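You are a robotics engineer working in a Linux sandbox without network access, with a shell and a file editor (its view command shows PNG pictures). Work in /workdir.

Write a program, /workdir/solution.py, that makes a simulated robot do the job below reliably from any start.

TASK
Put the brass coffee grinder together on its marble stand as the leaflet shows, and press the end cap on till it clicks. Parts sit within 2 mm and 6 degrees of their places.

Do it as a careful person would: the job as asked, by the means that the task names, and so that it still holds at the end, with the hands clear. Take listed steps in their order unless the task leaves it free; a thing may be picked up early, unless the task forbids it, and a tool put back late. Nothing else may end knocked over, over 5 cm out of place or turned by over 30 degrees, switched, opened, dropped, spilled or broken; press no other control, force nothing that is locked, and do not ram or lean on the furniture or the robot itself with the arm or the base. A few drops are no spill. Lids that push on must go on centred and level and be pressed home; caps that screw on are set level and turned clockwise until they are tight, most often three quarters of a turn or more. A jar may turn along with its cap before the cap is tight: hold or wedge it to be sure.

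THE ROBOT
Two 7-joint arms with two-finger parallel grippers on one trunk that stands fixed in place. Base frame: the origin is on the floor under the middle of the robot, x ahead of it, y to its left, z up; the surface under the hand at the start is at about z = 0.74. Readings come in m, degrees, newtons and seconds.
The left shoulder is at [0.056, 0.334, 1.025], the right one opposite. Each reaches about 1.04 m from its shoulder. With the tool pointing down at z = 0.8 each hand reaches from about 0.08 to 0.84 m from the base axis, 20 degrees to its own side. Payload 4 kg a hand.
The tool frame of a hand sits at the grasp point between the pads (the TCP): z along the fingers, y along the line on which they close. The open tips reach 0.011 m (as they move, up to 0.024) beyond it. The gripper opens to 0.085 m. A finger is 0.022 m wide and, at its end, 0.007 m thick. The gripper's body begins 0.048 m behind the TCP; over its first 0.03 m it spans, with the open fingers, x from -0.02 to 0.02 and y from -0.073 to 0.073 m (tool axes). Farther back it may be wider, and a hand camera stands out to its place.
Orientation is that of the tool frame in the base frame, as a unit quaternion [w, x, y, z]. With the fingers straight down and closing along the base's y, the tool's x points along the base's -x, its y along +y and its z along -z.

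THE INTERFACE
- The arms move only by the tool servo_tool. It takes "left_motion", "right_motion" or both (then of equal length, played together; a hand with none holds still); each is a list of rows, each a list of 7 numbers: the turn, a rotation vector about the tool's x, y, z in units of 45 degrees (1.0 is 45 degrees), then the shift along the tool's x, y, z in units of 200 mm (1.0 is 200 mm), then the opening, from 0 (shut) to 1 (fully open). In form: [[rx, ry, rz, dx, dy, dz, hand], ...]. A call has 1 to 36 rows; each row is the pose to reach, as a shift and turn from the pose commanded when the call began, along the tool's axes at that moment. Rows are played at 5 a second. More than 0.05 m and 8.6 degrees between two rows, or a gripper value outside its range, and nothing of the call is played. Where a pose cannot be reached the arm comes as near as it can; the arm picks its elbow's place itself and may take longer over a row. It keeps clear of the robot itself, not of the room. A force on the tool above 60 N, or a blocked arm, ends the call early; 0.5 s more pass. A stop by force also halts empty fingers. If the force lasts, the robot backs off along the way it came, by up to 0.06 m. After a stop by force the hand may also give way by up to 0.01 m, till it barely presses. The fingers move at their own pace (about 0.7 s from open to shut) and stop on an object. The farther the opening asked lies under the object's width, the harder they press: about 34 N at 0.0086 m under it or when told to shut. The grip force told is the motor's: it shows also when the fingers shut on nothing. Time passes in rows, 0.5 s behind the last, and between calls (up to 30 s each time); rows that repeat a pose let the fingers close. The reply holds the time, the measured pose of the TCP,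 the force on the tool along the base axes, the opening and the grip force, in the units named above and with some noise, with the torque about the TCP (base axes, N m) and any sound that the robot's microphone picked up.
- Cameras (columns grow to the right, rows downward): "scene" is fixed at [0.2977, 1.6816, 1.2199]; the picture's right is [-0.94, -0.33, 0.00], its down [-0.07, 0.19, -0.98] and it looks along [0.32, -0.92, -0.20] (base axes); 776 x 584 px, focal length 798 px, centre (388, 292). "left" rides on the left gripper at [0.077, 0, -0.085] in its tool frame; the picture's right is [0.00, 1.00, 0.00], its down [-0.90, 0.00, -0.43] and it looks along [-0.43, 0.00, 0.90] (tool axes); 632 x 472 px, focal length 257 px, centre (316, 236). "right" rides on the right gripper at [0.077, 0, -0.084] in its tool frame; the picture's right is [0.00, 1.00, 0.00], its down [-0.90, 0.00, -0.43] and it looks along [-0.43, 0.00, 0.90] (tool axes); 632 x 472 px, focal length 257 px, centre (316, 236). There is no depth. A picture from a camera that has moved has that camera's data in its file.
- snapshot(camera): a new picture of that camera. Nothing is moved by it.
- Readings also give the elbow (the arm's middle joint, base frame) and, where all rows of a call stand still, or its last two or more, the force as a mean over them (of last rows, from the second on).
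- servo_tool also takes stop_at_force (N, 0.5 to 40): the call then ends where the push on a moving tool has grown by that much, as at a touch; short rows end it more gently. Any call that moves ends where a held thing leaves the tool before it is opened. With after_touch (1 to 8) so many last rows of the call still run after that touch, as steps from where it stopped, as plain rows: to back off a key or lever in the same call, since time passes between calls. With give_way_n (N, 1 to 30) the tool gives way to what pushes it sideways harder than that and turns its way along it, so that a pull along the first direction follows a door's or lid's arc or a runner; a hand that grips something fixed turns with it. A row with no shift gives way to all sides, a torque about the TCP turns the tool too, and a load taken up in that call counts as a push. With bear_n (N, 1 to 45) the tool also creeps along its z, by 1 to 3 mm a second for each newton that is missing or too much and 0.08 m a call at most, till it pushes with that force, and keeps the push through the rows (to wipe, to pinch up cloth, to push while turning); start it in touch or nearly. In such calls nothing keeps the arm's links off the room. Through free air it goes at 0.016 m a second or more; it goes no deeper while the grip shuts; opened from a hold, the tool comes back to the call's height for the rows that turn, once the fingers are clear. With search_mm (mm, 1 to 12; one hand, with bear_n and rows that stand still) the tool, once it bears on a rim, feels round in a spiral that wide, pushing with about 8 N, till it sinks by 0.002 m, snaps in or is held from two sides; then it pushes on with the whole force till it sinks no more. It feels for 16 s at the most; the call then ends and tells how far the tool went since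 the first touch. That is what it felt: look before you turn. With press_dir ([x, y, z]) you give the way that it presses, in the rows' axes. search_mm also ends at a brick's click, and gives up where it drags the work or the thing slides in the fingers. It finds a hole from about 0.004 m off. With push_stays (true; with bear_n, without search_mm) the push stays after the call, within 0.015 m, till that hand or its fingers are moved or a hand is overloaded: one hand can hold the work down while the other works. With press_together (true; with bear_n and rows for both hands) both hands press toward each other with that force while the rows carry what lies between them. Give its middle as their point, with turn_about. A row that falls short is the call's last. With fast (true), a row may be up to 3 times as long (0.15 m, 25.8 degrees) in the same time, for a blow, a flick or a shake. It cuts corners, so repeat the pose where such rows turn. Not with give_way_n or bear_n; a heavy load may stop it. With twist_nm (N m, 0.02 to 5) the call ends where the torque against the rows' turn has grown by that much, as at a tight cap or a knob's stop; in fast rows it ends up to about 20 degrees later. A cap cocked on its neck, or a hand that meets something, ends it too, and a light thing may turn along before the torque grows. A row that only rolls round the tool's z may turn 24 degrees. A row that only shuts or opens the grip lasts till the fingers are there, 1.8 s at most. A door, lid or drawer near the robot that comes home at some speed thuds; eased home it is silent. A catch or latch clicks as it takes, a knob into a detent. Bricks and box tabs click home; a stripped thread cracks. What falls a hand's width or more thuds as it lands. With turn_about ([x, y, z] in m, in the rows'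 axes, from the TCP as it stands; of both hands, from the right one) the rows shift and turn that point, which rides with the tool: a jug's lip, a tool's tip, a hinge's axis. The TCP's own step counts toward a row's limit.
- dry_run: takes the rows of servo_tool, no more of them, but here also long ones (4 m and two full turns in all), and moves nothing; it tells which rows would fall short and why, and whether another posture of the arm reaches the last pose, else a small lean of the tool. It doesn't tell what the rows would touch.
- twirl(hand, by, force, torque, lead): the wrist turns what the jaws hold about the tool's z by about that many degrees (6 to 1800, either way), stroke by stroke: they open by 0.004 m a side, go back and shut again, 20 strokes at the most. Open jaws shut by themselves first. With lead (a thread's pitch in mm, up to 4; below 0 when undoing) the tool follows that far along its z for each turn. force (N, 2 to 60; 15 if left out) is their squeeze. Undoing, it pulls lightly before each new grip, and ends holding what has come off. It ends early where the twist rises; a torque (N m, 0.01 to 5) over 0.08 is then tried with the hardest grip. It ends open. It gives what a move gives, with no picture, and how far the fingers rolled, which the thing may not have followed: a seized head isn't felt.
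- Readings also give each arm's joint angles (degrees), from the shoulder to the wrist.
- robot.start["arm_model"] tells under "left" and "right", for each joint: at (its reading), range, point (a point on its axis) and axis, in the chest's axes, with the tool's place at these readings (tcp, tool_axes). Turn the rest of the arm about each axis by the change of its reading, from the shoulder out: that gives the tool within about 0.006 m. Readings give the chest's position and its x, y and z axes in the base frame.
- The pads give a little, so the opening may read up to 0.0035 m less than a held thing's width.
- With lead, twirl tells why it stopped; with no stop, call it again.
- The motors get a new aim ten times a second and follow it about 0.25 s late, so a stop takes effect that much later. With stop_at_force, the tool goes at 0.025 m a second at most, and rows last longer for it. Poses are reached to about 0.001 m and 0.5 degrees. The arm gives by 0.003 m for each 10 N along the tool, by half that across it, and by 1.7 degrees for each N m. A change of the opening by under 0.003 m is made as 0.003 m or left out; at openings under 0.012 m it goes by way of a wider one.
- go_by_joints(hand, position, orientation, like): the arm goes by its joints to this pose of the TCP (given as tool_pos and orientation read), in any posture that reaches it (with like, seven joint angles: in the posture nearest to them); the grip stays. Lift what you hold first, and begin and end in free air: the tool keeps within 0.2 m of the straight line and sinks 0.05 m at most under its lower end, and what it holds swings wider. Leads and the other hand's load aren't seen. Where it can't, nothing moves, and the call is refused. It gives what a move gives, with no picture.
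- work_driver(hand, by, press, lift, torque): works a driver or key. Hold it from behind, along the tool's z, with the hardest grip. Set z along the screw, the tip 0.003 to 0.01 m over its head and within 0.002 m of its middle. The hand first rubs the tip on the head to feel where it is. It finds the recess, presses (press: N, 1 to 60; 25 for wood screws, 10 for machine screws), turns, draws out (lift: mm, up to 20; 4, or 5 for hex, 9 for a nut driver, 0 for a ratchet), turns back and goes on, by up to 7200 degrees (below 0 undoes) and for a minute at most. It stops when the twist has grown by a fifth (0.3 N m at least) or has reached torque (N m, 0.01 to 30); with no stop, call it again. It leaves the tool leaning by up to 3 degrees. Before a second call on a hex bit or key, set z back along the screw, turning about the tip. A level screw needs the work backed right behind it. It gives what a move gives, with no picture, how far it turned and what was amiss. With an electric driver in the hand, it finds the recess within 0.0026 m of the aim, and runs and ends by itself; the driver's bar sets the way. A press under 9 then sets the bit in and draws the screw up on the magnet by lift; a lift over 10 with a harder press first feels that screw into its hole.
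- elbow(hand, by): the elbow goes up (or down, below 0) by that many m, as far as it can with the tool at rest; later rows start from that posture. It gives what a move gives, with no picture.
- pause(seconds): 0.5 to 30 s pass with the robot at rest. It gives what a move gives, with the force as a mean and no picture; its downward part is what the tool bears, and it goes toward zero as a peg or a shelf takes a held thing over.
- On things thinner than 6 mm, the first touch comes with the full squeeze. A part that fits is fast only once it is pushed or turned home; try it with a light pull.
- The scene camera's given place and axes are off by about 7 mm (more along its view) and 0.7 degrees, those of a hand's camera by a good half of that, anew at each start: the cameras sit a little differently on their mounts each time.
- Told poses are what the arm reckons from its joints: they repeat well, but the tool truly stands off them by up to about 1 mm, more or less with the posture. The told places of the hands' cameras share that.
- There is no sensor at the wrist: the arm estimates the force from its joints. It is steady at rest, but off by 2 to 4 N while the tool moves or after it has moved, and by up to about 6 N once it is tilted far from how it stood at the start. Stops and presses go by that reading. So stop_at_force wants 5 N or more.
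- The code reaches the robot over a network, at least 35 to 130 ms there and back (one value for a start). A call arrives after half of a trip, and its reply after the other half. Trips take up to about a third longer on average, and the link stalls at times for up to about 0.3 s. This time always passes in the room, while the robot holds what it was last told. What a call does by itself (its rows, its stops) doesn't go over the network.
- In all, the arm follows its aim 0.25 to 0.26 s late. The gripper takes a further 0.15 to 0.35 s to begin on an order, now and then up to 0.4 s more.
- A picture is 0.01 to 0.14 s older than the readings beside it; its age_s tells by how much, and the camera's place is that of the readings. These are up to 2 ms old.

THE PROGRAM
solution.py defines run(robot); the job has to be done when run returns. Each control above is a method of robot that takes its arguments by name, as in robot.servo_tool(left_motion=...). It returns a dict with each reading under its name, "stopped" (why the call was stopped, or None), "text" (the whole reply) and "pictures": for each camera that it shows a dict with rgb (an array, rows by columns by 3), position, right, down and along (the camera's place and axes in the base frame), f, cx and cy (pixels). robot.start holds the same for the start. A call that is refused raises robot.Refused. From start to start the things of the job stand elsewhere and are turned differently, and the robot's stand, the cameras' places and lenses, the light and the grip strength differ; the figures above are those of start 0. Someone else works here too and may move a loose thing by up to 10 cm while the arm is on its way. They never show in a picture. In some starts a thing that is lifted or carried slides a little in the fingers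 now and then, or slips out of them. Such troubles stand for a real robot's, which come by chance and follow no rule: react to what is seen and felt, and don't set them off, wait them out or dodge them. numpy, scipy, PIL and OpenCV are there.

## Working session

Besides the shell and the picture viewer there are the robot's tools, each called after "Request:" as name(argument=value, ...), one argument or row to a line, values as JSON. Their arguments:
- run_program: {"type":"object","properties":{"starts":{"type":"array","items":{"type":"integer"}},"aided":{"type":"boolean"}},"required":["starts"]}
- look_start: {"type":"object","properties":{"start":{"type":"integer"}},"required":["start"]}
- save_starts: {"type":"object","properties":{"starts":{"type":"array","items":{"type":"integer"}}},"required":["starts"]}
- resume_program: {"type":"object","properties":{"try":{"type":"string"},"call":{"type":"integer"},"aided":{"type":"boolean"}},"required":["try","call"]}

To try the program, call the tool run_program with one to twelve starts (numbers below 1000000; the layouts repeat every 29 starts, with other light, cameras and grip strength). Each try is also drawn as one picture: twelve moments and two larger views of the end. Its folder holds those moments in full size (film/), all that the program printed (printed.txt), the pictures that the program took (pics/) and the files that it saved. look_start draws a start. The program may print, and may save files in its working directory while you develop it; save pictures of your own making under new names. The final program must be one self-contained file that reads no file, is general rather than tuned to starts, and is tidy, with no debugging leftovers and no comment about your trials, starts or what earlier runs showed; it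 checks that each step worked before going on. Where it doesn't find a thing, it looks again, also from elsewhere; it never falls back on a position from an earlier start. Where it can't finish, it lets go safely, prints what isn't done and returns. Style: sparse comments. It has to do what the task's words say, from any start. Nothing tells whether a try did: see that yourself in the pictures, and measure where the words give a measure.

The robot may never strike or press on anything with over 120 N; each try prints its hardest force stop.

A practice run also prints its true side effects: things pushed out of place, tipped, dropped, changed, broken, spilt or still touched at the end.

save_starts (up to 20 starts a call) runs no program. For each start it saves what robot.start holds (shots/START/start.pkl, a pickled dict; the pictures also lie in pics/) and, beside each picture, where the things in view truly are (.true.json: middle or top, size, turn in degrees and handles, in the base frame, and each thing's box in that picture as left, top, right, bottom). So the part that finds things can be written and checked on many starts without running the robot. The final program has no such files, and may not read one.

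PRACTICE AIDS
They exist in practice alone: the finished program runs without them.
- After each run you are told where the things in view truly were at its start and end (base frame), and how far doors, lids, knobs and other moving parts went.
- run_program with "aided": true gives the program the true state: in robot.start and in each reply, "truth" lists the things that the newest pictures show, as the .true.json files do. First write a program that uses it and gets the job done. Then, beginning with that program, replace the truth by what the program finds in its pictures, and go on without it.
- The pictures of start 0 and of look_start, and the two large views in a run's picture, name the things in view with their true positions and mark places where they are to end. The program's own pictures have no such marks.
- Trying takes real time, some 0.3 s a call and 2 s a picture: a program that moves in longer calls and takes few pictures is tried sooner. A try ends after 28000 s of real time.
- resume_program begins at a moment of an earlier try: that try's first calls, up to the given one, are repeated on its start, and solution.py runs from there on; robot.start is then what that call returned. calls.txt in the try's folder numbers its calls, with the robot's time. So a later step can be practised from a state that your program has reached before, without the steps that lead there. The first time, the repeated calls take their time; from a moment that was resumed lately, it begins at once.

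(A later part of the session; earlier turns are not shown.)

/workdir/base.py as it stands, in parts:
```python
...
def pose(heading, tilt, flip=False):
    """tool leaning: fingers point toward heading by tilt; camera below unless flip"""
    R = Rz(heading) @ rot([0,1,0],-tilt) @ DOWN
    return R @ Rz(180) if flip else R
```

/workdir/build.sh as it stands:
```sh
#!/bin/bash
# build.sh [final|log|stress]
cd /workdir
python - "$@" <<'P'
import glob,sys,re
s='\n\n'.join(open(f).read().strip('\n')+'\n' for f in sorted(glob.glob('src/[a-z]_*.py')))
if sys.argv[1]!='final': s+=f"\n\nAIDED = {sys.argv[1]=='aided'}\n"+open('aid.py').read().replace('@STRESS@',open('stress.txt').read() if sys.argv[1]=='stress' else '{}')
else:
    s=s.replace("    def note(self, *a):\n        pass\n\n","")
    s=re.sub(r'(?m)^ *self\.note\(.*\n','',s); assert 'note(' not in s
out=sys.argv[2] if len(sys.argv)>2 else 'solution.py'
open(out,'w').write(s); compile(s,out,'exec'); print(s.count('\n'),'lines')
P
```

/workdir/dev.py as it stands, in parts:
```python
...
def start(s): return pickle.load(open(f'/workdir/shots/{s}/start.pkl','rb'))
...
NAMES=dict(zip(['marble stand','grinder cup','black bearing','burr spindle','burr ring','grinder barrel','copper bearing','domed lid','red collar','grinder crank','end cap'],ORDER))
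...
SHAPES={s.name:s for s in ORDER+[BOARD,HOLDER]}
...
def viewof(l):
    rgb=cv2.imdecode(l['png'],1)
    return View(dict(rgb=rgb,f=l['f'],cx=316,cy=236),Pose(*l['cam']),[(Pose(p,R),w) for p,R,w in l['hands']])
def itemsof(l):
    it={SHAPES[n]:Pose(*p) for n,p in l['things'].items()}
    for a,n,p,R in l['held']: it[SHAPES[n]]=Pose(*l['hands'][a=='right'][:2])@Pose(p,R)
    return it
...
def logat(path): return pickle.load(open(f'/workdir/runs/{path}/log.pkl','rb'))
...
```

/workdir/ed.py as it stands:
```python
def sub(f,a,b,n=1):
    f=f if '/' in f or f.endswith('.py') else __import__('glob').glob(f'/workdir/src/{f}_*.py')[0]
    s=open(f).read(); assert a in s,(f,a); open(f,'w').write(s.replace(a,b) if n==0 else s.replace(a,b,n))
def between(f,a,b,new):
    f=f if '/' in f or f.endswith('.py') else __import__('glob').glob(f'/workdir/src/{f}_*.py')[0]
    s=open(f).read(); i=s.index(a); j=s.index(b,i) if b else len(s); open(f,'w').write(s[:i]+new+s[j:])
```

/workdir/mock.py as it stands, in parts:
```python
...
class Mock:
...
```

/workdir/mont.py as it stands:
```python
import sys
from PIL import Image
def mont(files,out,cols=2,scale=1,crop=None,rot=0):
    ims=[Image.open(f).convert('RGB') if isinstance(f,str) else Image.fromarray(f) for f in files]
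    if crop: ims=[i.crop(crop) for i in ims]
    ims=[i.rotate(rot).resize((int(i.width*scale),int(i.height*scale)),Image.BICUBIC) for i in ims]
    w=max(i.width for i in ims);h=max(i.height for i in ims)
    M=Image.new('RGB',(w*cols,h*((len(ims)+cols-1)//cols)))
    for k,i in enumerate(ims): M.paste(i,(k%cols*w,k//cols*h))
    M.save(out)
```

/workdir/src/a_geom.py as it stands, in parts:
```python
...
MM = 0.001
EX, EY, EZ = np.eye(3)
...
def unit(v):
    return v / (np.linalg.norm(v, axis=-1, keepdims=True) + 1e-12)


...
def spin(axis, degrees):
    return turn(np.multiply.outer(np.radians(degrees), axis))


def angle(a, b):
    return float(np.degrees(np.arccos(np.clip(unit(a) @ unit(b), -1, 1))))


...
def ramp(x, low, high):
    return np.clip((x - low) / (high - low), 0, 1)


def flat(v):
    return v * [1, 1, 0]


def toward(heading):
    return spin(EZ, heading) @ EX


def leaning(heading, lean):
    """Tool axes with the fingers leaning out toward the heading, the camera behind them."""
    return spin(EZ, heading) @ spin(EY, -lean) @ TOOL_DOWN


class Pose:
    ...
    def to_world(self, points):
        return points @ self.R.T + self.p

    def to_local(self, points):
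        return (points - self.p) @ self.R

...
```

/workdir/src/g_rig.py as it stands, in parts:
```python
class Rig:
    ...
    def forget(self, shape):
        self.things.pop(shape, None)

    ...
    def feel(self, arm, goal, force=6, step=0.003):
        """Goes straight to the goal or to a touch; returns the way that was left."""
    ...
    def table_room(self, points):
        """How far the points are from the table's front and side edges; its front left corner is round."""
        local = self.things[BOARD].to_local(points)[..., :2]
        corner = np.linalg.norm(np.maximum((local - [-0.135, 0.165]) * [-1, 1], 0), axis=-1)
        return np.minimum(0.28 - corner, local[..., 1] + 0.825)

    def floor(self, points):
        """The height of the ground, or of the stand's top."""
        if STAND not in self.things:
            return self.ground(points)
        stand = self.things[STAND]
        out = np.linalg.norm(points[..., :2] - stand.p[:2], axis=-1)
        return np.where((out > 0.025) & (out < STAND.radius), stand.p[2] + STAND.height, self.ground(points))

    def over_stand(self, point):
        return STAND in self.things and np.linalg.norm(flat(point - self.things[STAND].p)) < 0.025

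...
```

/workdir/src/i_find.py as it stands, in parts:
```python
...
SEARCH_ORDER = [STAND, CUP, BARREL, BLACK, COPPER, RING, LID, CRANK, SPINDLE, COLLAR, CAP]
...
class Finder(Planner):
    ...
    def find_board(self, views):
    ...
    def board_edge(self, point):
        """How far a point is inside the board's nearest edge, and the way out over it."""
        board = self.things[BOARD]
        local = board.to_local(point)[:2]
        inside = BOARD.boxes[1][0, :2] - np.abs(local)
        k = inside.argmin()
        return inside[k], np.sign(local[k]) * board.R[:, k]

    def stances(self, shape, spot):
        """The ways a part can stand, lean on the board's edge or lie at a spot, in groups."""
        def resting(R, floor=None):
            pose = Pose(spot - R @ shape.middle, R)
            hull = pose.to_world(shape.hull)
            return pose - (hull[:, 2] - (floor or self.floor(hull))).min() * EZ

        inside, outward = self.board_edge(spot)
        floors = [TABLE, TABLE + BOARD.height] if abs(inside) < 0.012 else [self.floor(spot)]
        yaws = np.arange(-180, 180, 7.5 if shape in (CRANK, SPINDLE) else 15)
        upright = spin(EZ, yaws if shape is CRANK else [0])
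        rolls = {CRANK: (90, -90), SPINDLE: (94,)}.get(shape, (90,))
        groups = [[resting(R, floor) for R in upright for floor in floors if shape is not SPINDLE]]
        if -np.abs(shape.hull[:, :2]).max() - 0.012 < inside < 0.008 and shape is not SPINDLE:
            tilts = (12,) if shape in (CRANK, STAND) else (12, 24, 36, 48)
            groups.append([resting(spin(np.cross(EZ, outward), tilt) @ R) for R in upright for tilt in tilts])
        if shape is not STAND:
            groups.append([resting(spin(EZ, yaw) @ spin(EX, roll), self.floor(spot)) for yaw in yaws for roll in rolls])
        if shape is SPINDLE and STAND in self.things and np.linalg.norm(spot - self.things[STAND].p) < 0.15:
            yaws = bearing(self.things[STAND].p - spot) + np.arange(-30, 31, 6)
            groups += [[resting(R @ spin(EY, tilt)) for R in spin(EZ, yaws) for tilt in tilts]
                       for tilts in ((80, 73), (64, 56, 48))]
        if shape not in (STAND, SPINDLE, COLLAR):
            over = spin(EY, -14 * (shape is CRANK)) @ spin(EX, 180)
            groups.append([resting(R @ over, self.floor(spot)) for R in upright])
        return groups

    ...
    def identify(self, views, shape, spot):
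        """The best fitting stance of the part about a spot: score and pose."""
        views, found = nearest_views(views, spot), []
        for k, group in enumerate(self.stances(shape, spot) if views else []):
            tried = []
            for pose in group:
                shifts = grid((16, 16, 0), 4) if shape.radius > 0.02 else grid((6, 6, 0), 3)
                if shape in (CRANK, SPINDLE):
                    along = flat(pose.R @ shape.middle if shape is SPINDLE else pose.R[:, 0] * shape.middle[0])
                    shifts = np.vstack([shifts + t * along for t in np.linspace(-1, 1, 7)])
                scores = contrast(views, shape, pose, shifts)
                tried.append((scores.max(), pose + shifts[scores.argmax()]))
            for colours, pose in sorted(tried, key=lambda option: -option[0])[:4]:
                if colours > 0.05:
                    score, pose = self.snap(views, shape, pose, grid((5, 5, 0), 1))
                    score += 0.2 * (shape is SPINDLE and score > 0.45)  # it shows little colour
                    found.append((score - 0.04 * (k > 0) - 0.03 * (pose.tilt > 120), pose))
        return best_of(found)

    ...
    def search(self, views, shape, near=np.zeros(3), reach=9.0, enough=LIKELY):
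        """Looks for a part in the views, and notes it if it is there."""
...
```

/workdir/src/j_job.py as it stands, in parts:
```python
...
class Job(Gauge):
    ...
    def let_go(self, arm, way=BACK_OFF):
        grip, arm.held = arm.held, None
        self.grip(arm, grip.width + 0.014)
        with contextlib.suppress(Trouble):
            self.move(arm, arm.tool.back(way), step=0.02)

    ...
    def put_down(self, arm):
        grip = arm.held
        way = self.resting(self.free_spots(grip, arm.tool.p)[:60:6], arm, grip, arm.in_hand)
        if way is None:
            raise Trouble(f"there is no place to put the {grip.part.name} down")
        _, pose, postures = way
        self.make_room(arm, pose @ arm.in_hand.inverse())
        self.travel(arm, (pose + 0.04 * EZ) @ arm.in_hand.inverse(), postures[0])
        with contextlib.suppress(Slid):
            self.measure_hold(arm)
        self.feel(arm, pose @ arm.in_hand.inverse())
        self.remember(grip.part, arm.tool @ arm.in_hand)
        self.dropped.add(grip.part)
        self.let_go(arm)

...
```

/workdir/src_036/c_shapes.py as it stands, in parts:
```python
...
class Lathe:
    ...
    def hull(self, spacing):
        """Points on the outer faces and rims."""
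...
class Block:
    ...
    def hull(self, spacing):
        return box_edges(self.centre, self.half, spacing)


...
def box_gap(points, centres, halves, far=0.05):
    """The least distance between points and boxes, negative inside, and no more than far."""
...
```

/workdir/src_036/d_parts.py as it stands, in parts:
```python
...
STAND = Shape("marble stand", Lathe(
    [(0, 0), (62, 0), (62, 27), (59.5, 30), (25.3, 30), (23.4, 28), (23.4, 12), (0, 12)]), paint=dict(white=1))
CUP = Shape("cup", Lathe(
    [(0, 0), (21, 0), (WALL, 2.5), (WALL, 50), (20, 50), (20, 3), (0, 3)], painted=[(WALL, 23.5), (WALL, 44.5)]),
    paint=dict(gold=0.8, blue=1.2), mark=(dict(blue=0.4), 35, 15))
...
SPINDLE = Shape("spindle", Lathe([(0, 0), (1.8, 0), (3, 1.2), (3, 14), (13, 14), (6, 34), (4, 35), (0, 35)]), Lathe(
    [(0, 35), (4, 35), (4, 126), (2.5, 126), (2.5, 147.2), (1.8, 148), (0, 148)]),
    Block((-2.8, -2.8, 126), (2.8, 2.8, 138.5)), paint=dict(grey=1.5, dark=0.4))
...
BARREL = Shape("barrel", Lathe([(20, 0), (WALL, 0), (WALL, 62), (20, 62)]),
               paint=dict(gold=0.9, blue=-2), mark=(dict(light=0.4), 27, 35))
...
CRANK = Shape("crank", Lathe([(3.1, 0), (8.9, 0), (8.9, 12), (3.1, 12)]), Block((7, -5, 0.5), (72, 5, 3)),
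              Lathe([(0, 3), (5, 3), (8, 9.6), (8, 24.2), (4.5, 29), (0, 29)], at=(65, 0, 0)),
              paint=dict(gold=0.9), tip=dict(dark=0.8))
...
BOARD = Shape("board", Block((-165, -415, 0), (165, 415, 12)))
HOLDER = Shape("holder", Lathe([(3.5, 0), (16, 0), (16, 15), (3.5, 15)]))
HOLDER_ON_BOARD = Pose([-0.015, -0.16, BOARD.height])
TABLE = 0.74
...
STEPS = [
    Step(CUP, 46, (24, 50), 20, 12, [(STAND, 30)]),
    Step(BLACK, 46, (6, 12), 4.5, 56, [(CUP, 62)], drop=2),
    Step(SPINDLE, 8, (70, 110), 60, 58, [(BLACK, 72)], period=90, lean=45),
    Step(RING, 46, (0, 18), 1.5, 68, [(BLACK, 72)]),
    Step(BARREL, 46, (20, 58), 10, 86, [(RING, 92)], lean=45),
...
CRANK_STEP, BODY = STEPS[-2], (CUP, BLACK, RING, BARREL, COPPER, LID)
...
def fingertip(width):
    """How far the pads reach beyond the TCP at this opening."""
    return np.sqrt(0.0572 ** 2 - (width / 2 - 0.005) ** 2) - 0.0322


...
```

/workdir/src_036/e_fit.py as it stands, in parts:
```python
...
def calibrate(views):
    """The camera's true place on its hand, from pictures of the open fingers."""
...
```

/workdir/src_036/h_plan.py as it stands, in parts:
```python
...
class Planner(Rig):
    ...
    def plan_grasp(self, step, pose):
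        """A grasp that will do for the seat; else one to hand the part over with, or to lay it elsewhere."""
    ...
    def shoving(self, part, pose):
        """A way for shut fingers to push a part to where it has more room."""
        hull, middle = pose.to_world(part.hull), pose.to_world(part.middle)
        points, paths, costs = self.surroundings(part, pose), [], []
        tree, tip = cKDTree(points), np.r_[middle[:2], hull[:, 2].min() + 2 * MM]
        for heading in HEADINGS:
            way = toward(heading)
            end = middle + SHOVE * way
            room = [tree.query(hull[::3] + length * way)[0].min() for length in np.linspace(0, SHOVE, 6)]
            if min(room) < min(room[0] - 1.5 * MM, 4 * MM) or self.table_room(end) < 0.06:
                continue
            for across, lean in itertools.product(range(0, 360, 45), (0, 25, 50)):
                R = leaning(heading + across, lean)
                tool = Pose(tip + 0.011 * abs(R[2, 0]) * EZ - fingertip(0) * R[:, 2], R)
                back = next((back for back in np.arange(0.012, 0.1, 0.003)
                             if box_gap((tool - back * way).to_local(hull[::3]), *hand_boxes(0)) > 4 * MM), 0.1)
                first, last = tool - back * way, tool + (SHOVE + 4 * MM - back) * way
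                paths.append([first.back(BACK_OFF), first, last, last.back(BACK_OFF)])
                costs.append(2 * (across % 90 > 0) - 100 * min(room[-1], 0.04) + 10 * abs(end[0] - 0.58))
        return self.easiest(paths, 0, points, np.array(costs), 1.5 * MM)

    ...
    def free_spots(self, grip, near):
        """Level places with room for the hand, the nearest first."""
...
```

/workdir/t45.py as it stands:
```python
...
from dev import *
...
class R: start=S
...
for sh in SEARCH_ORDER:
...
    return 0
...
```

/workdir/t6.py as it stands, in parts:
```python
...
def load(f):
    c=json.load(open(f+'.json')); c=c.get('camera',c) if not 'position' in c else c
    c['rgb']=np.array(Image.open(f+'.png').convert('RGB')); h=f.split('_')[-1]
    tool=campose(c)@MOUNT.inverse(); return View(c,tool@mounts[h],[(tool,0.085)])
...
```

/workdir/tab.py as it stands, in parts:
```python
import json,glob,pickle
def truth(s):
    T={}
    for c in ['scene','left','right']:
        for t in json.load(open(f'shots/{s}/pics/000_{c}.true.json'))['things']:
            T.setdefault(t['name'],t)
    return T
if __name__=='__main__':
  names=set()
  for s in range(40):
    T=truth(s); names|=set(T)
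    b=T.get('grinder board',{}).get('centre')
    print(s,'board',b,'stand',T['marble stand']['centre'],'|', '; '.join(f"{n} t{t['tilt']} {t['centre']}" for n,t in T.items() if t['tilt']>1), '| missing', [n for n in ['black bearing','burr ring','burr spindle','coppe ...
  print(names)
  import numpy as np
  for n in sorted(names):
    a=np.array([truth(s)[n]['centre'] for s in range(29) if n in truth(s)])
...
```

View /workdir/pics/t61.png

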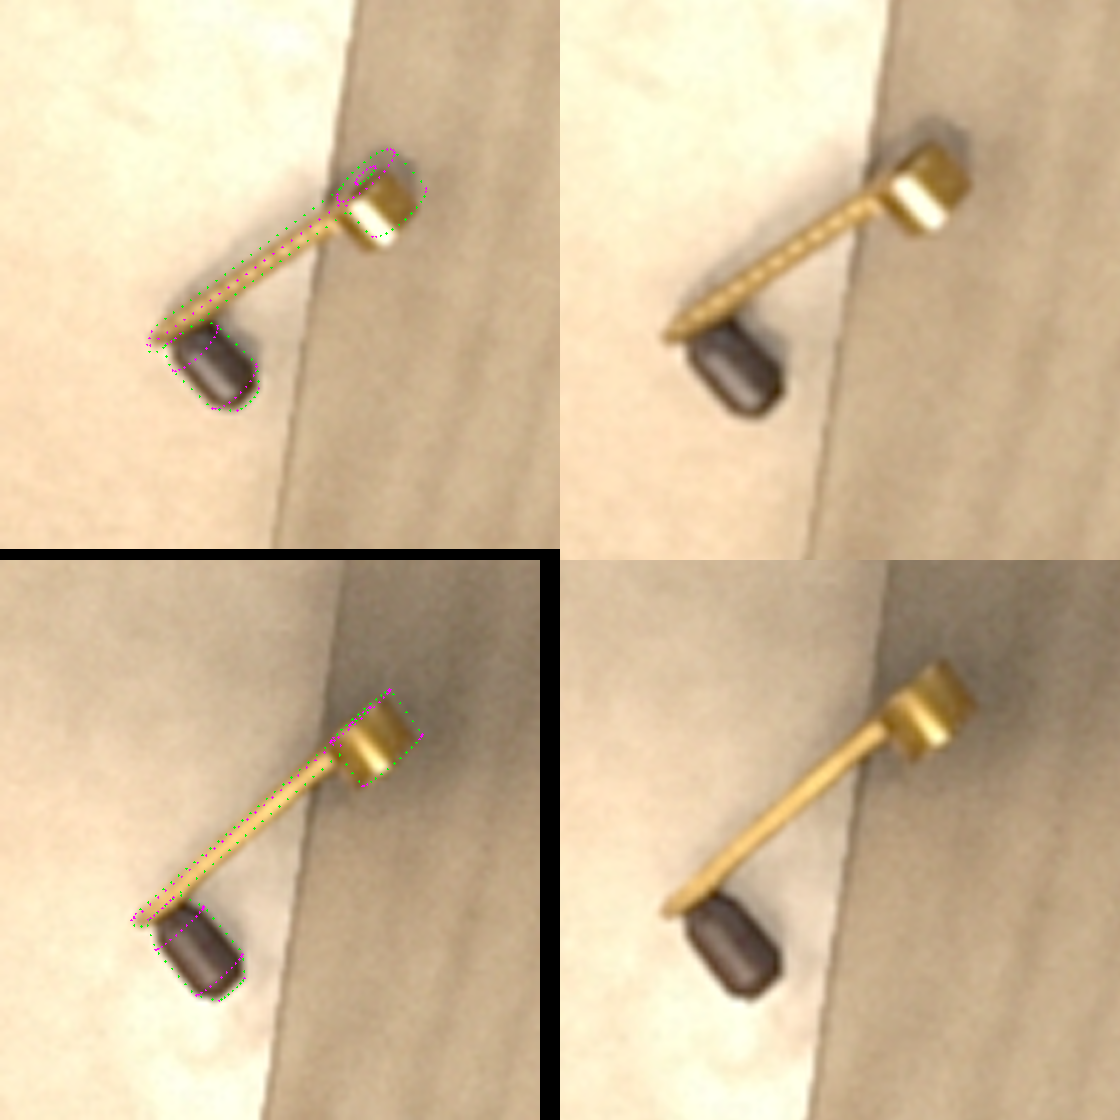

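```bash
cd /workdir && export OMP_NUM_THREADS=1 && cat src/c_shapes.py | sed -n 1,154p; sed -n 1,60p mock.py
```

```text
# Shapes, given in mm

class Lathe:
    """A solid of revolution; its (radius, height) profile runs anticlockwise."""
    CELL = 0.2 * MM

    def __init__(self, profile, painted=(), at=(0, 0, 0)):
        self.profile, self.at = np.array(profile, float) * MM, np.array(at, float) * MM
        self.painted = np.array(painted, float).reshape(-1, 2) * MM
        self.sides = np.roll(self.profile, -1, 0) - self.profile
        self.faces = unit(self.sides)[:, ::-1] * [1, -1]
        radius, (low, high) = self.profile[:, 0].max(), (self.profile[:, 1].min(), self.profile[:, 1].max())
        self.centre = self.at + [0, 0, (low + high) / 2]
        self.half = np.array([radius, radius, (high - low) / 2])
        self.section = np.zeros((int(high / self.CELL) + 4, int(radius / self.CELL) + 3), np.uint8)
        cv2.fillPoly(self.section, [np.round(self.profile / self.CELL + [0, 1]).astype(np.int32)], 1)
        self.section = cv2.erode(self.section, np.ones((3, 3)))

    def contains(self, points):
        d = (points - self.at) / self.CELL
        row = np.clip(d[..., 2] + 1.5, 0, self.section.shape[0] - 1).astype(int)
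        column = np.minimum(np.hypot(d[..., 0], d[..., 1]) + 0.5, self.section.shape[1] - 1).astype(int)
        return self.section[row, column] > 0

    def outside(self, point):
        """How far a point is outside the solid's bounding cylinder."""
        d = point - self.centre
        return max(np.hypot(*d[:2]) - self.half[0], abs(d[2]) - self.half[2])

    def outline(self, eye, spacing):
        """Points, tangents and weights of the rims and flanks that may show from the eye."""
        eye = eye - self.at
        reach, azimuth = np.hypot(*eye[:2]) + 1e-9, np.arctan2(eye[1], eye[0])
        rims = [(v, self.faces[i - 1], self.faces[i]) for i, v in enumerate(self.profile) if v[0] > 0]
        rims += [(v, EX[:2], EX[:2]) for v in self.painted]
        out = []
        for (r, z), a, b in rims:
            phi = np.linspace(0, 2 * np.pi, 2 * int(np.pi * r / spacing + 5), endpoint=False)
            ahead, above = reach * np.cos(phi) - r, eye[2] - z
            front_a, front_b = a[0] * ahead + a[1] * above > 0, b[0] * ahead + b[1] * above > 0
            crease = 0.6 if a @ b > 0.999 else 0.5 * np.sqrt(min(1, 1 - a @ b))
            weight = np.where(front_a & front_b, crease, 1.0 * (front_a != front_b))
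            c, s = np.cos(phi + azimuth), np.sin(phi + azimuth)
            out.append(np.c_[r * c, r * s, z + 0 * c, -s, c, 0 * c, weight])
        for (r, z), side, face in zip(self.profile, self.sides, self.faces):
            count = int(np.hypot(*side) / spacing + 0.5)
            cosine = (r - face[1] * (eye[2] - z) / face[0]) / reach if abs(face[0]) > 0.05 else 2
            if count and abs(cosine) < 1 and r + side[0] / 2 > 0:
                t = (np.arange(count)[:, None] + 0.5) / count
                for phi in azimuth + np.arccos(cosine) * np.array([-1, 1]):
                    plane = np.array([[np.cos(phi), np.sin(phi), 0], EZ])
                    out.append(np.c_[([r, z] + t * side) @ plane, np.tile(unit(side) @ plane, (count, 1)), 1 + 0 * t])
        out = np.vstack(out)
        out[:, :3] += self.at
        return out

    def hull(self, spacing):
        """Points on the outer faces and rims."""
        out = []
        for start, side, face in zip(self.profile, self.sides, self.faces):
            steps = np.linspace(0, 1, int(np.hypot(*side) / spacing + 2))[:, None]
            for r, z in start + steps * side if face[0] > -0.01 else []:
                phi = np.linspace(0, 2 * np.pi, int(2 * np.pi * r / spacing + 4), endpoint=False)
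                out.append(np.c_[r * np.cos(phi), r * np.sin(phi), z + 0 * phi])
        return np.unique(np.vstack(out).round(6), axis=0) + self.at


class Block:
    def __init__(self, low, high):
        low, high = np.array(low, float) * MM, np.array(high, float) * MM
        self.centre, self.half = (low + high) / 2, np.abs(high - low) / 2

    def contains(self, points):
        return (np.abs(points - self.centre) < self.half - 0.2 * MM).all(-1)

    def outside(self, point):
        return (np.abs(point - self.centre) - self.half).max()

    def outline(self, eye, spacing):
        out = []
        for k, sa, sb in itertools.product(range(3), (-1, 1), (-1, 1)):
            along, a, b = np.eye(3)[k], np.eye(3)[k - 1] * sa, np.eye(3)[k - 2] * sb
            middle = self.centre + (a + b) * self.half
            fronts = int((eye - middle) @ a > 0) + int((eye - middle) @ b > 0)
            count = max(1, int(2 * self.half[k] / spacing))
            t = (2 * np.arange(count)[:, None] + 1) / count - 1
            out.append(np.c_[middle + t * along * self.half, np.tile(along, (count, 1)), (0, 1, 0.5)[fronts] + 0 * t])
        return np.vstack(out)

    def hull(self, spacing):
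        return box_edges(self.centre, self.half, spacing)


def box_edges(centre, half, spacing):
    """Points along the edges of a box."""
    out = []
    for k in range(3):
        spans = [np.linspace(-1, 1, int(2 * half[k] / spacing + 2)) if i == k else (-1, 1) for i in range(3)]
        out.append(np.array(list(itertools.product(*spans))))
    return centre + half * np.vstack(out)


def box_gap(points, centres, halves, far=0.05):
    """The least distance between points and boxes, negative inside, and no more than far."""
    low, high = (centres - halves).min(0) - far, (centres + halves).max(0) + far
    d = np.abs(points[((points > low) & (points < high)).all(1), None] - centres) - halves
    depth = d.max(2)
    d = d[depth < min(far, max(0, depth.min(initial=far)) * 1.8 + 1e-9)]
    return (np.linalg.norm(np.maximum(d, 0), axis=1) + np.minimum(d.max(1), 0)).min(initial=far)


def box_span(origin, directions, centre, half):
    """Where rays enter and leave a box, in lengths of their directions."""
    inverse = 1 / np.where(np.abs(directions) < 1e-9, 1e-9, directions)
    a, b = (centre - half - origin) * inverse, (centre + half - origin) * inverse
    return np.minimum(a, b).max(-1), np.maximum(a, b).min(-1)


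class Shape:
    """A part in its own frame: z up its axis, the origin at its foot.

    paint: the mix of colours it shows; tip: another mix for its last solid;
    mark: a mix that is stronger at one height on its wall than at another.
    """

    def __init__(self, name, *solids, paint=None, tip=None, mark=None):
        self.name, self.solids, self.mark = name, solids, mark
        self.radius = solids[0].half[0]
        self.height = max(s.centre[2] + s.half[2] for s in solids)
        self.hull = np.vstack([s.hull(4 * MM) for s in solids])
        self.middle = (self.hull.min(0) + self.hull.max(0)).round(3) / 2
        self.reach = np.linalg.norm(self.hull - self.middle, axis=1).max()
        self.boxes = np.array([s.centre for s in solids]), np.array([s.half for s in solids])
        pieces = [h[ConvexHull(h).vertices] for h in (s.hull(7 * MM) for s in solids)]
        self.patches = [(paint, pieces[:-1]), (tip, pieces[-1:])] if tip else [(paint, pieces)]

    def hides(self, points, eye):
        hidden = np.zeros(len(points), bool)
        rays = unit(eye - points)
        for solid in self.solids:
            enter, leave = box_span(points, rays, solid.centre, solid.half)
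            enter = np.maximum(enter, 0.4 * MM)
            met = np.flatnonzero((leave > enter) & ~hidden)
            if len(met):
                t = enter[met, None] + (leave - enter)[met, None] * np.linspace(0, 1, 40) ** 1.5
                hidden[met] = solid.contains(points[met, None] + t[..., None] * rays[met, None]).any(1)
        return hidden

    def outline(self, eye, spacing):
        out = np.vstack([s.outline(eye, spacing) for s in self.solids])
        out = out[out[:, 6] > 0.1]
        return out[~self.hides(out[:, :3], eye)]


"""kinematics-only stand-in for the robot, to test the planning"""
from dev import *
from tab import truth
import traceback
class Mock:
    class Refused(Exception): pass
    def __init__(s,st):
        s.start=st; s.C={h:Chain(st,h) for h in ('left','right')}; s.q={h:np.array(st[h+'_joint angles']) for h in s.C}
        s.w={h:0.085 for h in s.C}; s.t=0; s.n=0; s.job=None; s.near=1; s.out=[]
    def tool(s,h): return Pose(*[v[0] for v in s.C[h].forward(s.q[h][None])[:2]])
    def reply(s,**k):
        r=dict(stopped=None,text='',clock=s.t,**k); s.n+=1
        for h in s.C:
            T=s.tool(h); x,y,z,w=Rotation.from_matrix(T.R).as_quat()
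            r.update({h+'_tool_pos':T.p,h+'_orientation':[w,x,y,z],h+'_joint angles':s.q[h],h+'_grip_width':s.w[h],h+'_contact_force':[0,0,0]})
        a,b=s.job.arms; d=np.linalg.norm(a.links(s.q['left']).reshape(-1,1,3)-b.links(s.q['right']).reshape(-1,3),axis=2).min(); s.near=min(s.near,d)
        return r
    def servo_tool(s,**k):
        h='left' if 'left_motion' in k else 'right'; rows=np.array(k[h+'_motion']); assert len(rows)<=36
        T=s.tool(h); s.t+=0.2*len(rows)+0.5; extra={}
        for r in rows:
            g=T@Pose(r[3:6]*0.2,turn(np.radians(r[:3]*45))); q,ok=s.C[h].refine(g.p[None],g.R[None],s.q[h][None],60)
            if not ok[0] or (q[0]<s.C[h].limits[:,0]).any() or (q[0]>s.C[h].limits[:,1]).any(): extra={h+' hand out of reach':1}; break
            s.q[h]=q[0]
        s.w[h]=max(rows[-1,6]*0.085,s.job.want if rows[-1,6]==0 else 0)
        return s.reply(**extra)
    def go_by_joints(s,hand,position,orientation,like):
        s.t+=1.5+np.abs(np.array(like)-s.q[hand]).max()/20; s.q[hand]=np.array(like); return s.reply()
    def dry_run(s,**k): return dict(text='')
    def pause(s,seconds): s.t+=seconds; return s.reply()
def tpose(t,sh,rng):
    c=np.array(t['centre']); R=spin(EZ,t['yaw'] if sh in (CRANK,SPINDLE) else 0); mid=np.array([0.032*(sh is CRANK),0,sh.height/2])
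    if t['tilt']>60: R=spin(EZ,rng.uniform(0,360) if sh is not CRANK else t['yaw'])@spin(EX,90)
    elif t['tilt']>1: R=(spin(EY,-t['tilt']) if c[0]<0.6 else spin(EX,t['tilt']))@R
    else: c[2]=t['foot_top_z'][0]+sh.height/2
    return Pose(c-R@mid,R)
class MJob(Job):
    want=0; verbose=False
    def note(s,*a):
        if a[0]=='plan': s.robot.out.append(f"{a[1][:4]}:{a[2][0]}{'' if a[3] else '*'}{a[4]:.0f}{'^' if a[5][6]>60 else ''}")
        if a[0]=='handover': s.robot.out.append(f'H{a[2]}')
        if s.verbose: print(f'[{s.robot.t:.0f}]',*a)
    def survey(s):
        for a in s.arms: s.park(a)
        for k,v in s.real.items(): s.remember(k,v)
    def locate(s,sh):
        return s.things.setdefault(sh,s.real[sh])
    def confirm(s,sh,arm): return s.things[sh]
    def measure_hold(s,arm): pass
    def tell_bearing_side(s,*a): pass
    def look(s,arm): return None
    def fit_held(s,arm,*a,**k): return 1,arm.tool@arm.in_hand
    def compare(s,arm,step,guide,entry):
        if len(s.watchers(arm,step))<2: s.robot.out.append('NOWATCH')
        return s.seat(step).p
    def inspect(s,arm,step): return 0,0,0
    def close_on(s,arm,step,*a): s.want=step.width-MM; super().close_on(arm,step,*a)
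    def push(s,arm,depth): s.clicked=True
    def park(s,arm): s.robot.out.append('P'+arm.name[0]); super().park(arm)
    def drag_stand(s,a,b): s.robot.out.append('drag%.0f'%((b-a.p)[0]*1000)); super().drag_stand(a,b)
```

```bash
cd /workdir && export OMP_NUM_THREADS=1 && python - <<'E'
from ed import *
sub('i','''        if shape is not STAND:
            groups.append([resting(spin(EZ, yaw) @ spin(EX, roll), self.floor(spot)) for yaw in yaws for roll in rolls])
''','''        lying = [spin(EZ, yaw) @ spin(EX, roll) for yaw in yaws for roll in rolls if shape is not STAND]
        groups.append([resting(R, self.floor(spot)) for R in lying])
        if shape in (CUP, BARREL, CRANK, SPINDLE) and abs(inside) < shape.reach:
            lengths = [R[:, 0 if shape is CRANK else 2] for R in lying]
            rise = np.degrees(BOARD.height / (1.6 * shape.reach))
            groups.append([resting(spin(unit(np.cross(EZ, way)), rise * np.sign(way @ outward)) @ R, TABLE)
                           for way, R in zip(lengths, lying)])
''')
sub('i','''                    found.append((score - 0.04 * (k > 0) - 0.03 * (pose.tilt > 120), pose))
''','''                    sunk = -box_gap(self.things[BOARD].to_local(pose.to_world(shape.hull)), *BOARD.boxes)
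                    score -= 0.04 * (k > 0) + 0.03 * (pose.tilt > 120) + 0.2 * ramp(sunk, 3 * MM, 5.5 * MM)
                    found.append((score, pose))
''')
E
grep -n "def spin" -A8 src/a_geom.py; grep -n "def ramp" -A3 src/a_geom.py
cat > t62.py <<'E'
from mock import *
import sys
log=logat('038_start4048')
L=[l for l in log if 475<l['n']<=497]
m=Mock(start(17)); j=Job(m); m.job=j
j.things=itemsof(L[0]); j.last_seen={CRANK:np.zeros(3)}; j.dropped={CRANK}; j.placed=[SHAPES[n] for n in L[-1]['placed']]; j.clutter=np.zeros((1,3))
j.note=lambda *a: print(*a)
for k in range(0,8,2):
    j.forget(CRANK)
    V=[viewof(l) for l in L[k:k+2]]
    j.search(V,CRANK,np.array([0.57,0.17,0.8]),0.16,0.7)
    if CRANK not in j.things: continue
    P=j.things[CRANK]; h=P.to_world(CRANK.hull); print('pen',(h[:,2]-j.floor(h)).min(), P.to_world(CRANK.middle)*1000, P.tilt)
    t=time.time(); plan=j.plan_grasp(CRANK_STEP,P); print(plan and (plan[0].name,plan[1] is CRANK_STEP,angle(plan[3].axis,-EZ)), time.time()-t)
    try: print(j.shoving(CRANK,P)[0].name)
    except Trouble as e: print(e)
E
python t62.py; ls t*.py | wc -l; grep -l "SEARCH_ORDER" t*.py
```

```text
47:def spin(axis, degrees):
48-    return turn(np.multiply.outer(np.radians(degrees), axis))
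49-
50-
51-def angle(a, b):
52-    return float(np.degrees(np.arccos(np.clip(unit(a) @ unit(b), -1, 1))))
53-
54-
55-def swing(a, b):
69:def ramp(x, low, high):
70-    return np.clip((x - low) / (high - low), 0, 1)
71-
72-
search crank [(0.9, array([0.57, 0.17, 0.76])), (0.9, array([0.57, 0.17, 0.75]))]
pen -0.00023787858908830284 [568.73 167.61 754.91] 90.93247883348245
('left', True, 20.138276034040494) 0.24138951301574707
neither hand can get there
search crank [(0.81, array([0.57, 0.17, 0.75])), (0.81, array([0.57, 0.17, 0.75]))]
pen -1.5685138353704886e-06 [568.65 167.36 754.95] 90.74297952891436
('left', True, 19.8184439879023) 0.24723482131958008
neither hand can get there
search crank [(0.79, array([0.57, 0.17, 0.76])), (0.79, array([0.57, 0.17, 0.76]))]
pen 2.2498607887833089e-07 [568.6  168.03 755.59] 92.93548028374856
('left', True, 58.601138623929145) 8.062784433364868
neither hand can get there
search crank [(0.81, array([0.57, 0.17, 0.75])), (0.82, array([0.57, 0.17, 0.75]))]
pen -2.297915689930541e-05 [568.96 167.53 754.91] 89.91761076689846
('left', True, 19.27193916267239) 0.2503697872161865
neither hand can get there
63
t12.py
t45.py
```

```bash
cd /workdir && export OMP_NUM_THREADS=1 && python - <<'E'
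from ed import *
sub('h','''        tree, tip = cKDTree(points), np.r_[middle[:2], hull[:, 2].min() + 2 * MM]
''','''        tree, low, board = cKDTree(points), hull[:, 2].min() + 2 * MM, TABLE + BOARD.height + 2 * MM
        levels = [low] + [board] * int(low + 3 * MM < board < hull[:, 2].max() - 2 * MM)
''')
sub('h','''            for across, lean in itertools.product(range(0, 360, 45), (0, 25, 50)):
                R = leaning(heading + across, lean)
                tool = Pose(tip + 0.011 * abs(R[2, 0]) * EZ - fingertip(0) * R[:, 2], R)
''','''            for across, lean, level in itertools.product(range(0, 360, 45), (0, 25, 50), levels):
                R = leaning(heading + across, lean)
                tool = Pose(np.r_[middle[:2], level + 0.011 * abs(R[2, 0])] - fingertip(0) * R[:, 2], R)
''')
sub('h','''                costs.append(2 * (across % 90 > 0) - 100 * min(room[-1], 0.04) + 10 * abs(end[0] - 0.58))
''','''                costs.append(2 * (across % 90 > 0) + (level > low) - 100 * min(room[-1], 0.04) + 10 * abs(end[0] - 0.58))
''')
E
python t62.py | grep -v search
cat > t63.py <<'E'
from mock import *
import sys
rng=np.random.default_rng(int(sys.argv[1])); t0=time.time(); res={}
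runs=sorted(glob.glob('runs/03[78]_*/log.pkl'))
while time.time()-t0<520:
    log=pickle.load(open(runs[rng.integers(len(runs))],'rb'))
    for rep in range(12):
        k=rng.integers(10); step=STEPS[k]
        L=[l for l in log if len(l['placed'])==k and l['held'] and 'marble stand' in l['things']]
        if not L: continue
        l=L[-1]; m=Mock(start(17)); j=Job(m); m.job=j
        j.things={SHAPES[n]:Pose(*p) for n,p in l['things'].items()}; j.placed=[SHAPES[n] for n in l['placed']]; j.clutter=np.array([[2.,0,0]]); j.forget(step.part)
        for a in j.arms: a.middle=j.things[STAND].p[1]
        for _ in range(200):
            B=j.things[BOARD]
            spot=B.to_world(np.array([-0.165+rng.normal(0,0.03),rng.uniform(-0.42,0.42),0])) if rng.random()<0.6 else j.things[STAND].p+rng.uniform(0.03,0.14)*toward(rng.uniform(0,360))
            spot[2]=j.floor(spot)
            G=[g for g in j.stances(step.part,spot) if g]; g=G[rng.integers(len(G))]; P=g[rng.integers(len(g))]; h=P.to_world(step.part.hull)
            if (h[:,2]-j.floor(h)).min()<-0.8*MM or j.table_room(spot)<0.03: continue
            if any(box_gap(P.to_local(p.to_world(s.hull)),*step.part.boxes)<0 for s,p in j.things.items() if s is not BOARD): continue
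            if j.over_stand(P.p): continue
            break
        t=time.time(); plan=j.plan_grasp(step,P); r='grasp'
        if plan is None:
            try: j.shoving(step.part,P); r='shove'
            except Trouble: r='NONE'; print(step.part.name,'tilt %.0f'%P.tilt,'edge %.0f'%(j.board_edge(spot)[0]*1000),'stand %.0f'%(np.linalg.norm(flat(spot-j.things[STAND].p))*1000),spot.round(3),flush=True)
        res.setdefault(step.part.name,[]).append(r)
        if time.time()-t0>520: break
for k,v in res.items(): print(k,{r:v.count(r) for r in set(v)})
E
(python t63.py 1 > m1.txt 2>&1 &) ; timeout 570 python t63.py 2 > m2.txt 2>&1; sleep 5; cat m1.txt m2.txt
```

```text
pen -0.00023787858908830284 [568.73 167.61 754.91] 90.93247883348245
('left', True, 20.138276034040494) 0.25456762313842773
left
pen -1.5685138353704886e-06 [568.65 167.36 754.95] 90.74297952891436
('left', True, 19.8184439879023) 0.23693084716796875
left
pen 2.2498607887833089e-07 [568.6  168.03 755.59] 92.93548028374856
('left', True, 58.601138623929145) 8.102052450180054
left
pen -2.297915689930541e-05 [568.96 167.53 754.91] 89.91761076689846
('left', True, 19.27193916267239) 0.27670741081237793
left
end cap tilt 0 edge 140 stand 37 [0.66 0.04 0.78]
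spindle {'shove': 3, 'grasp': 27}
crank {'grasp': 30}
copper bearing {'grasp': 25}
end cap {'shove': 4, 'NONE': 1, 'grasp': 29}
lid {'grasp': 36}
barrel {'grasp': 31}
burr ring {'grasp': 27}
cup {'shove': 5, 'grasp': 23}
red collar {'shove': 1, 'grasp': 16}
black bearing {'grasp': 29}
```

```bash
cd /workdir && sleep 20; cat m1.txt; echo ---; cat m2.txt; ps aux | grep t63 | head
```

```text
copper bearing {'grasp': 34}
cup {'grasp': 27, 'shove': 2}
red collar {'grasp': 21, 'shove': 6}
black bearing {'grasp': 29, 'shove': 1}
barrel {'grasp': 34, 'shove': 1}
crank {'grasp': 29}
burr ring {'grasp': 27, 'shove': 2}
lid {'grasp': 30}
spindle {'grasp': 31, 'shove': 2}
end cap {'grasp': 26, 'shove': 1}
---
end cap tilt 0 edge 140 stand 37 [0.66 0.04 0.78]
spindle {'shove': 3, 'grasp': 27}
crank {'grasp': 30}
copper bearing {'grasp': 25}
end cap {'shove': 4, 'NONE': 1, 'grasp': 29}
lid {'grasp': 36}
barrel {'grasp': 31}
burr ring {'grasp': 27}
cup {'shove': 5, 'grasp': 23}
red collar {'shove': 1, 'grasp': 16}
black bearing {'grasp': 29}
agent    30998  0.0  0.0   4320  2624 ?        S    21:50   0:00 grep t63
```

```bash
cd /workdir && export OMP_NUM_THREADS=1 && python - <<'E'
from ed import *
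sub('j','''        grip = arm.held
        way = self.resting(self.free_spots(grip, arm.tool.p)[:60:6], arm, grip, arm.in_hand)
''','''        grip, to_holder = arm.held, self.things[HOLDER].p - (arm.tool @ arm.in_hand).p
        if np.linalg.norm(to_holder) < 0.013:  # the spindle is still in its holder
            self.feel(arm, arm.tool + to_holder[2] * EZ)
            return self.let_go(arm)
        way = self.resting(self.free_spots(grip, arm.tool.p)[:60:6], arm, grip, arm.in_hand)
''')
E
./build.sh log; sed -n '/===== end cap/,$p' runs/038_start4049/notes.txt | cut -c1-200 | head -14; sed -n '/===== black/,/===== spindle/p' runs/037_start4038/notes.txt | cut -c1-200 | head -14;  sed -n '/===== barrel/,/===== copper/p' runs/038_start4047/notes.txt | cut -c1-160 | head -34; cat t45.py | head -40
```

```text
2261 lines
[564 494s] ===== end cap
[564 494s] POSE end cap tilt 0 true 0 [-1.1 -0.8 -0. ]
[564 494s] plan end cap right True 0 [-17.  67. -25.  33.  23.  83. -57.]
[566 498s] confirm end cap 0.69 [ 1.  -0.5 -0. ] 0
[566 498s] search end cap [(0.69, [741, -457, 761]), (0.32, [833, -486, 760]), (0.14, [805, -485, 761]), (0.14, [823, -559, 748]), (0.14, [763, -600, 748]), (0.18, [611, -486, 760]), (0.11, [776, -423
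[569 504s] grasp 0.0006941777987294557 0.0
[571 507s] TROUBLE the fingers did not close on the end cap
[571 507s] POSE end cap tilt 0 true 0 [-86.1 -12.4  -0. ]
[571 507s] plan end cap right True 0 [-17.  67. -25.  33.  23.  83. -12.]
[573 511s] confirm end cap 0.09 [0.5 4.6 0. ] 0
[573 511s] search end cap [(0.71, [826, -447, 761]), (0.32, [836, -483, 760]), (0.2, [821, -568, 749]), (0.19, [767, -483, 760]), (0.28, [804, -481, 760]), (0.17, [710, -483, 761]), (0.06, [700, -421,
[573 511s] POSE end cap tilt 0 true 0 [-1.1 -2.  -0. ]
[573 511s] plan end cap right True 30 [ -29.   67.  -25.   43.   -5.   60. -111.]
[575 518s] confirm end cap 1.04 [ 1.   1.2 -0. ] 0
[64 120s] ===== black bearing
[64 120s] POSE black bearing tilt 0 true 0 [-0.2 -0.4 -0. ]
[64 120s] plan black bearing right True 0 [  7.  68. -25.  31.  23.  84.  -5.]
[69 129s] confirm black bearing 0.81 [-0.4 -0.2 -0. ] 0
[72 135s] grasp 0.0013447764101138758 0.0
[74 138s] TROUBLE the fingers did not close on the black bearing
[74 138s] POSE black bearing tilt 0 true 0 [ 46.4 -34.6  -0. ]
[74 138s] plan black bearing right True 30 [-11.  67. -25.  42.  -7.  73. -87.]
[76 144s] confirm black bearing 0.0 [ 4.6 -1.3 -0. ] 0
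[76 144s] search black bearing [(0.78, [694, -144, 760]), (0.1, [818, -239, 760]), (0.09, [707, -222, 760])]
[76 144s] POSE black bearing tilt 0 true 0 [0.6 0.3 0. ]
[76 144s] plan black bearing right True 0 [  8.  61. -25.  47.  22.  75. -57.]
[78 149s] confirm black bearing 0.77 [-0.7 -0.5 -0. ] 0
[78 149s] search black bearing [(0.76, [693, -144, 760]), (0.05, [822, -116, 775])]
[210 279s] ===== barrel
[210 279s] POSE barrel tilt 0 true 0 [ 0.5 -0.  -0. ]
[210 279s] plan barrel right True 60 [-32.  57. -25. 107. -51.  50. -31.]
[214 286s] confirm barrel 1.16 [-0.7  2.3  0. ] 0
[219 292s] hold 0.64 [ 0.5 -0.1 -1.1] [-0.   1.1 -0. ]
[224 301s] hold 0.5 [ 0.7  0.1 -0.7] [ 0.2  0.3 -0.2]
[226 301s]   watch 0.29 [ 0.  -1.5  0. ]
[232 309s]   watch 0.28 [0. 0. 0.]
[232 309s]   mouth [ 0.7 -0.3  0.7] 0.47 [ 0.1 -0.  -0. ]
[232 309s]   mouth [ 0.  -1.7  0. ] 0.51 [ 0.4  0.5 -0. ]
[232 309s]   held 0.53 [0.8 1.5 0.6]
[232 309s] align burr ring [-0.3  1.6  7.3] 3.0
[234 311s]   moved [ 0.1 -0.  -0.1]
[236 311s]   watch 0.3 [0. 0. 0.]
[236 311s]   mouth [ 0.3 -0.3  0.3] 0.48 [0.4 0.  0. ]
[236 311s]   mouth [ 0. -2.  0.] 0.53 [ 0.3  0.7 -0. ]
[236 311s]   held 0.55 [0.  0.3 0.1]
[236 311s] align burr ring [0.2 0.1 4.3] 0.1
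[238 314s]   reply servo_tool stopped in row 6 (right hand): the force on the tool changed by as much as was asked; the commanded pose now lies on the row's lin
[239 315s] entered 0 0.8 [0.2 0.2 4.9]
[245 318s]   reply servo_tool stopped in row 5 (right hand): the force on the tool changed by as much as was asked; the commanded pose now lies on the row's lin
[246 319s] entered 1 1.0 [-0.   0.3  5.2]
[252 323s]   reply servo_tool stopped in row 4 (right hand): the force on the tool changed by as much as was asked; the commanded pose now lies on the row's lin
[253 324s] entered 2 1.1 [0.2 0.3 5.2]
[259 328s]   reply servo_tool stopped in row 5 (right hand): the force on the tool changed by as much as was asked; the commanded pose now lies on the row's lin
[260 329s] entered 3 0.7 [0.4 0.2 4.9]
[266 333s]   reply servo_tool stopped in row 5 (right hand): the force on the tool changed by as much as was asked; the commanded pose now lies on the row's lin
[267 334s] entered 4 1.1 [0.5 0.4 5.2]
[273 338s] entered 5 -4.1 [0.7 0.1 0.1]
[275 338s] lowered 1.1 [ 0.9 -2.2  1.8]
[277 338s]   watch 0.32 [0. 0. 0.]
[279 340s] centre [-0.2  0.8  0. ] [0.1 0.3 0. ] [ 0.8 -1.   2. ]
[284 344s]   inspect 2 0.59 [ 0.1 -0.  -0.4] 0.5 0.2
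[284 344s] TRUE grinder barrel [ 0. -1.] z -0 tilt 0 yaw 12.0
import resource,time
from dev import *
print('import',rss())
L=logat('034_start3097')[:7]; S=start(3097); print('log',rss())
class R: start=S
J=Job(R()); t=time.process_time()
views=[viewof(l) for l in L]
for k,own in enumerate((views[:3],views[3:])):
    m=calibrate(own)
    for v in own: v.camera=v.hands[k][0]@m
print('views',rss())
J.things[BOARD]=J.find_board(views); J.things[HOLDER]=J.things[BOARD]@HOLDER_ON_BOARD; print('board',rss(),resource.getrusage(0).ru_maxrss>>10)
for sh in SEARCH_ORDER:
    J.search(views,sh); print(sh.name,rss(),resource.getrusage(0).ru_maxrss>>10,(J.things[sh].p*1000).round(2))
J.find_clutter(views); print('clutter',rss(),resource.getrusage(0).ru_maxrss>>10,'cpu',time.process_time()-t)
def size(x):
    if isinstance(x,np.ndarray): return x.nbytes
    if isinstance(x,dict): return sum(map(size,x.values()))
    return 0
print({k:round(size(v)/2**20,1) for k,v in views[0].__dict__.items() if size(v)>1e4})
```

```bash
cd /workdir && export OMP_NUM_THREADS=1 && cat > t64.py <<'E'
from dev import *
import sys
class R: start=start(17)
for f in sorted(glob.glob('runs/03[5678]_*/log.pkl'))[int(sys.argv[1])::2]:
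    L=pickle.load(open(f,'rb'))[:7]; J=Job(R()); t=time.process_time(); T={}
    for l in L: T.update(l['truth'])
    views=[viewof(l) for l in L]
    for k,own in enumerate((views[:3],views[3:])):
        m=calibrate(own)
        for v in own: v.camera=v.hands[k][0]@m
    J.things[BOARD]=J.find_board(views); J.things[HOLDER]=J.things[BOARD]@HOLDER_ON_BOARD; bad=[]
    for sh in SEARCH_ORDER:
        J.search(views,sh); key=[k for k,s in NAMES.items() if s is sh][0]; tr=T.get(key); P=J.things.get(sh)
        if P is None: bad.append((sh.name,'none'))
        elif tr:
            e=np.linalg.norm(P.to_world(sh.middle)-tr['centre'])*1000; dt=abs(P.tilt-tr['tilt'])
            if e>5 or (dt>10 and abs(180-P.tilt-tr['tilt'])>10): bad.append((sh.name,round(e),round(P.tilt),tr['tilt']))
    print(f.split('/')[1],'%.0fs'%(time.process_time()-t),bad,flush=True)
E
(python t64.py 0 > m1.txt 2>&1 &) ; timeout 560 python t64.py 1 > m2.txt 2>&1; sleep 15; cat m1.txt m2.txt | grep -v "\[\]"; cat m1.txt m2.txt | wc -l
```

```text
035_start80 56s [('barrel', 'none'), ('black bearing', 'none'), ('lid', 'none'), ('spindle', 'none'), ('end cap', 'none')]
42
```

```bash
cd /workdir; ps aux | grep t64 | grep -v grep; cat m1.txt m2.txt | grep -v "\[\]"; cat m1.txt m2.txt | wc -l; ./build.sh log
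```

```text
035_start80 56s [('barrel', 'none'), ('black bearing', 'none'), ('lid', 'none'), ('spindle', 'none'), ('end cap', 'none')]
45
2261 lines
```

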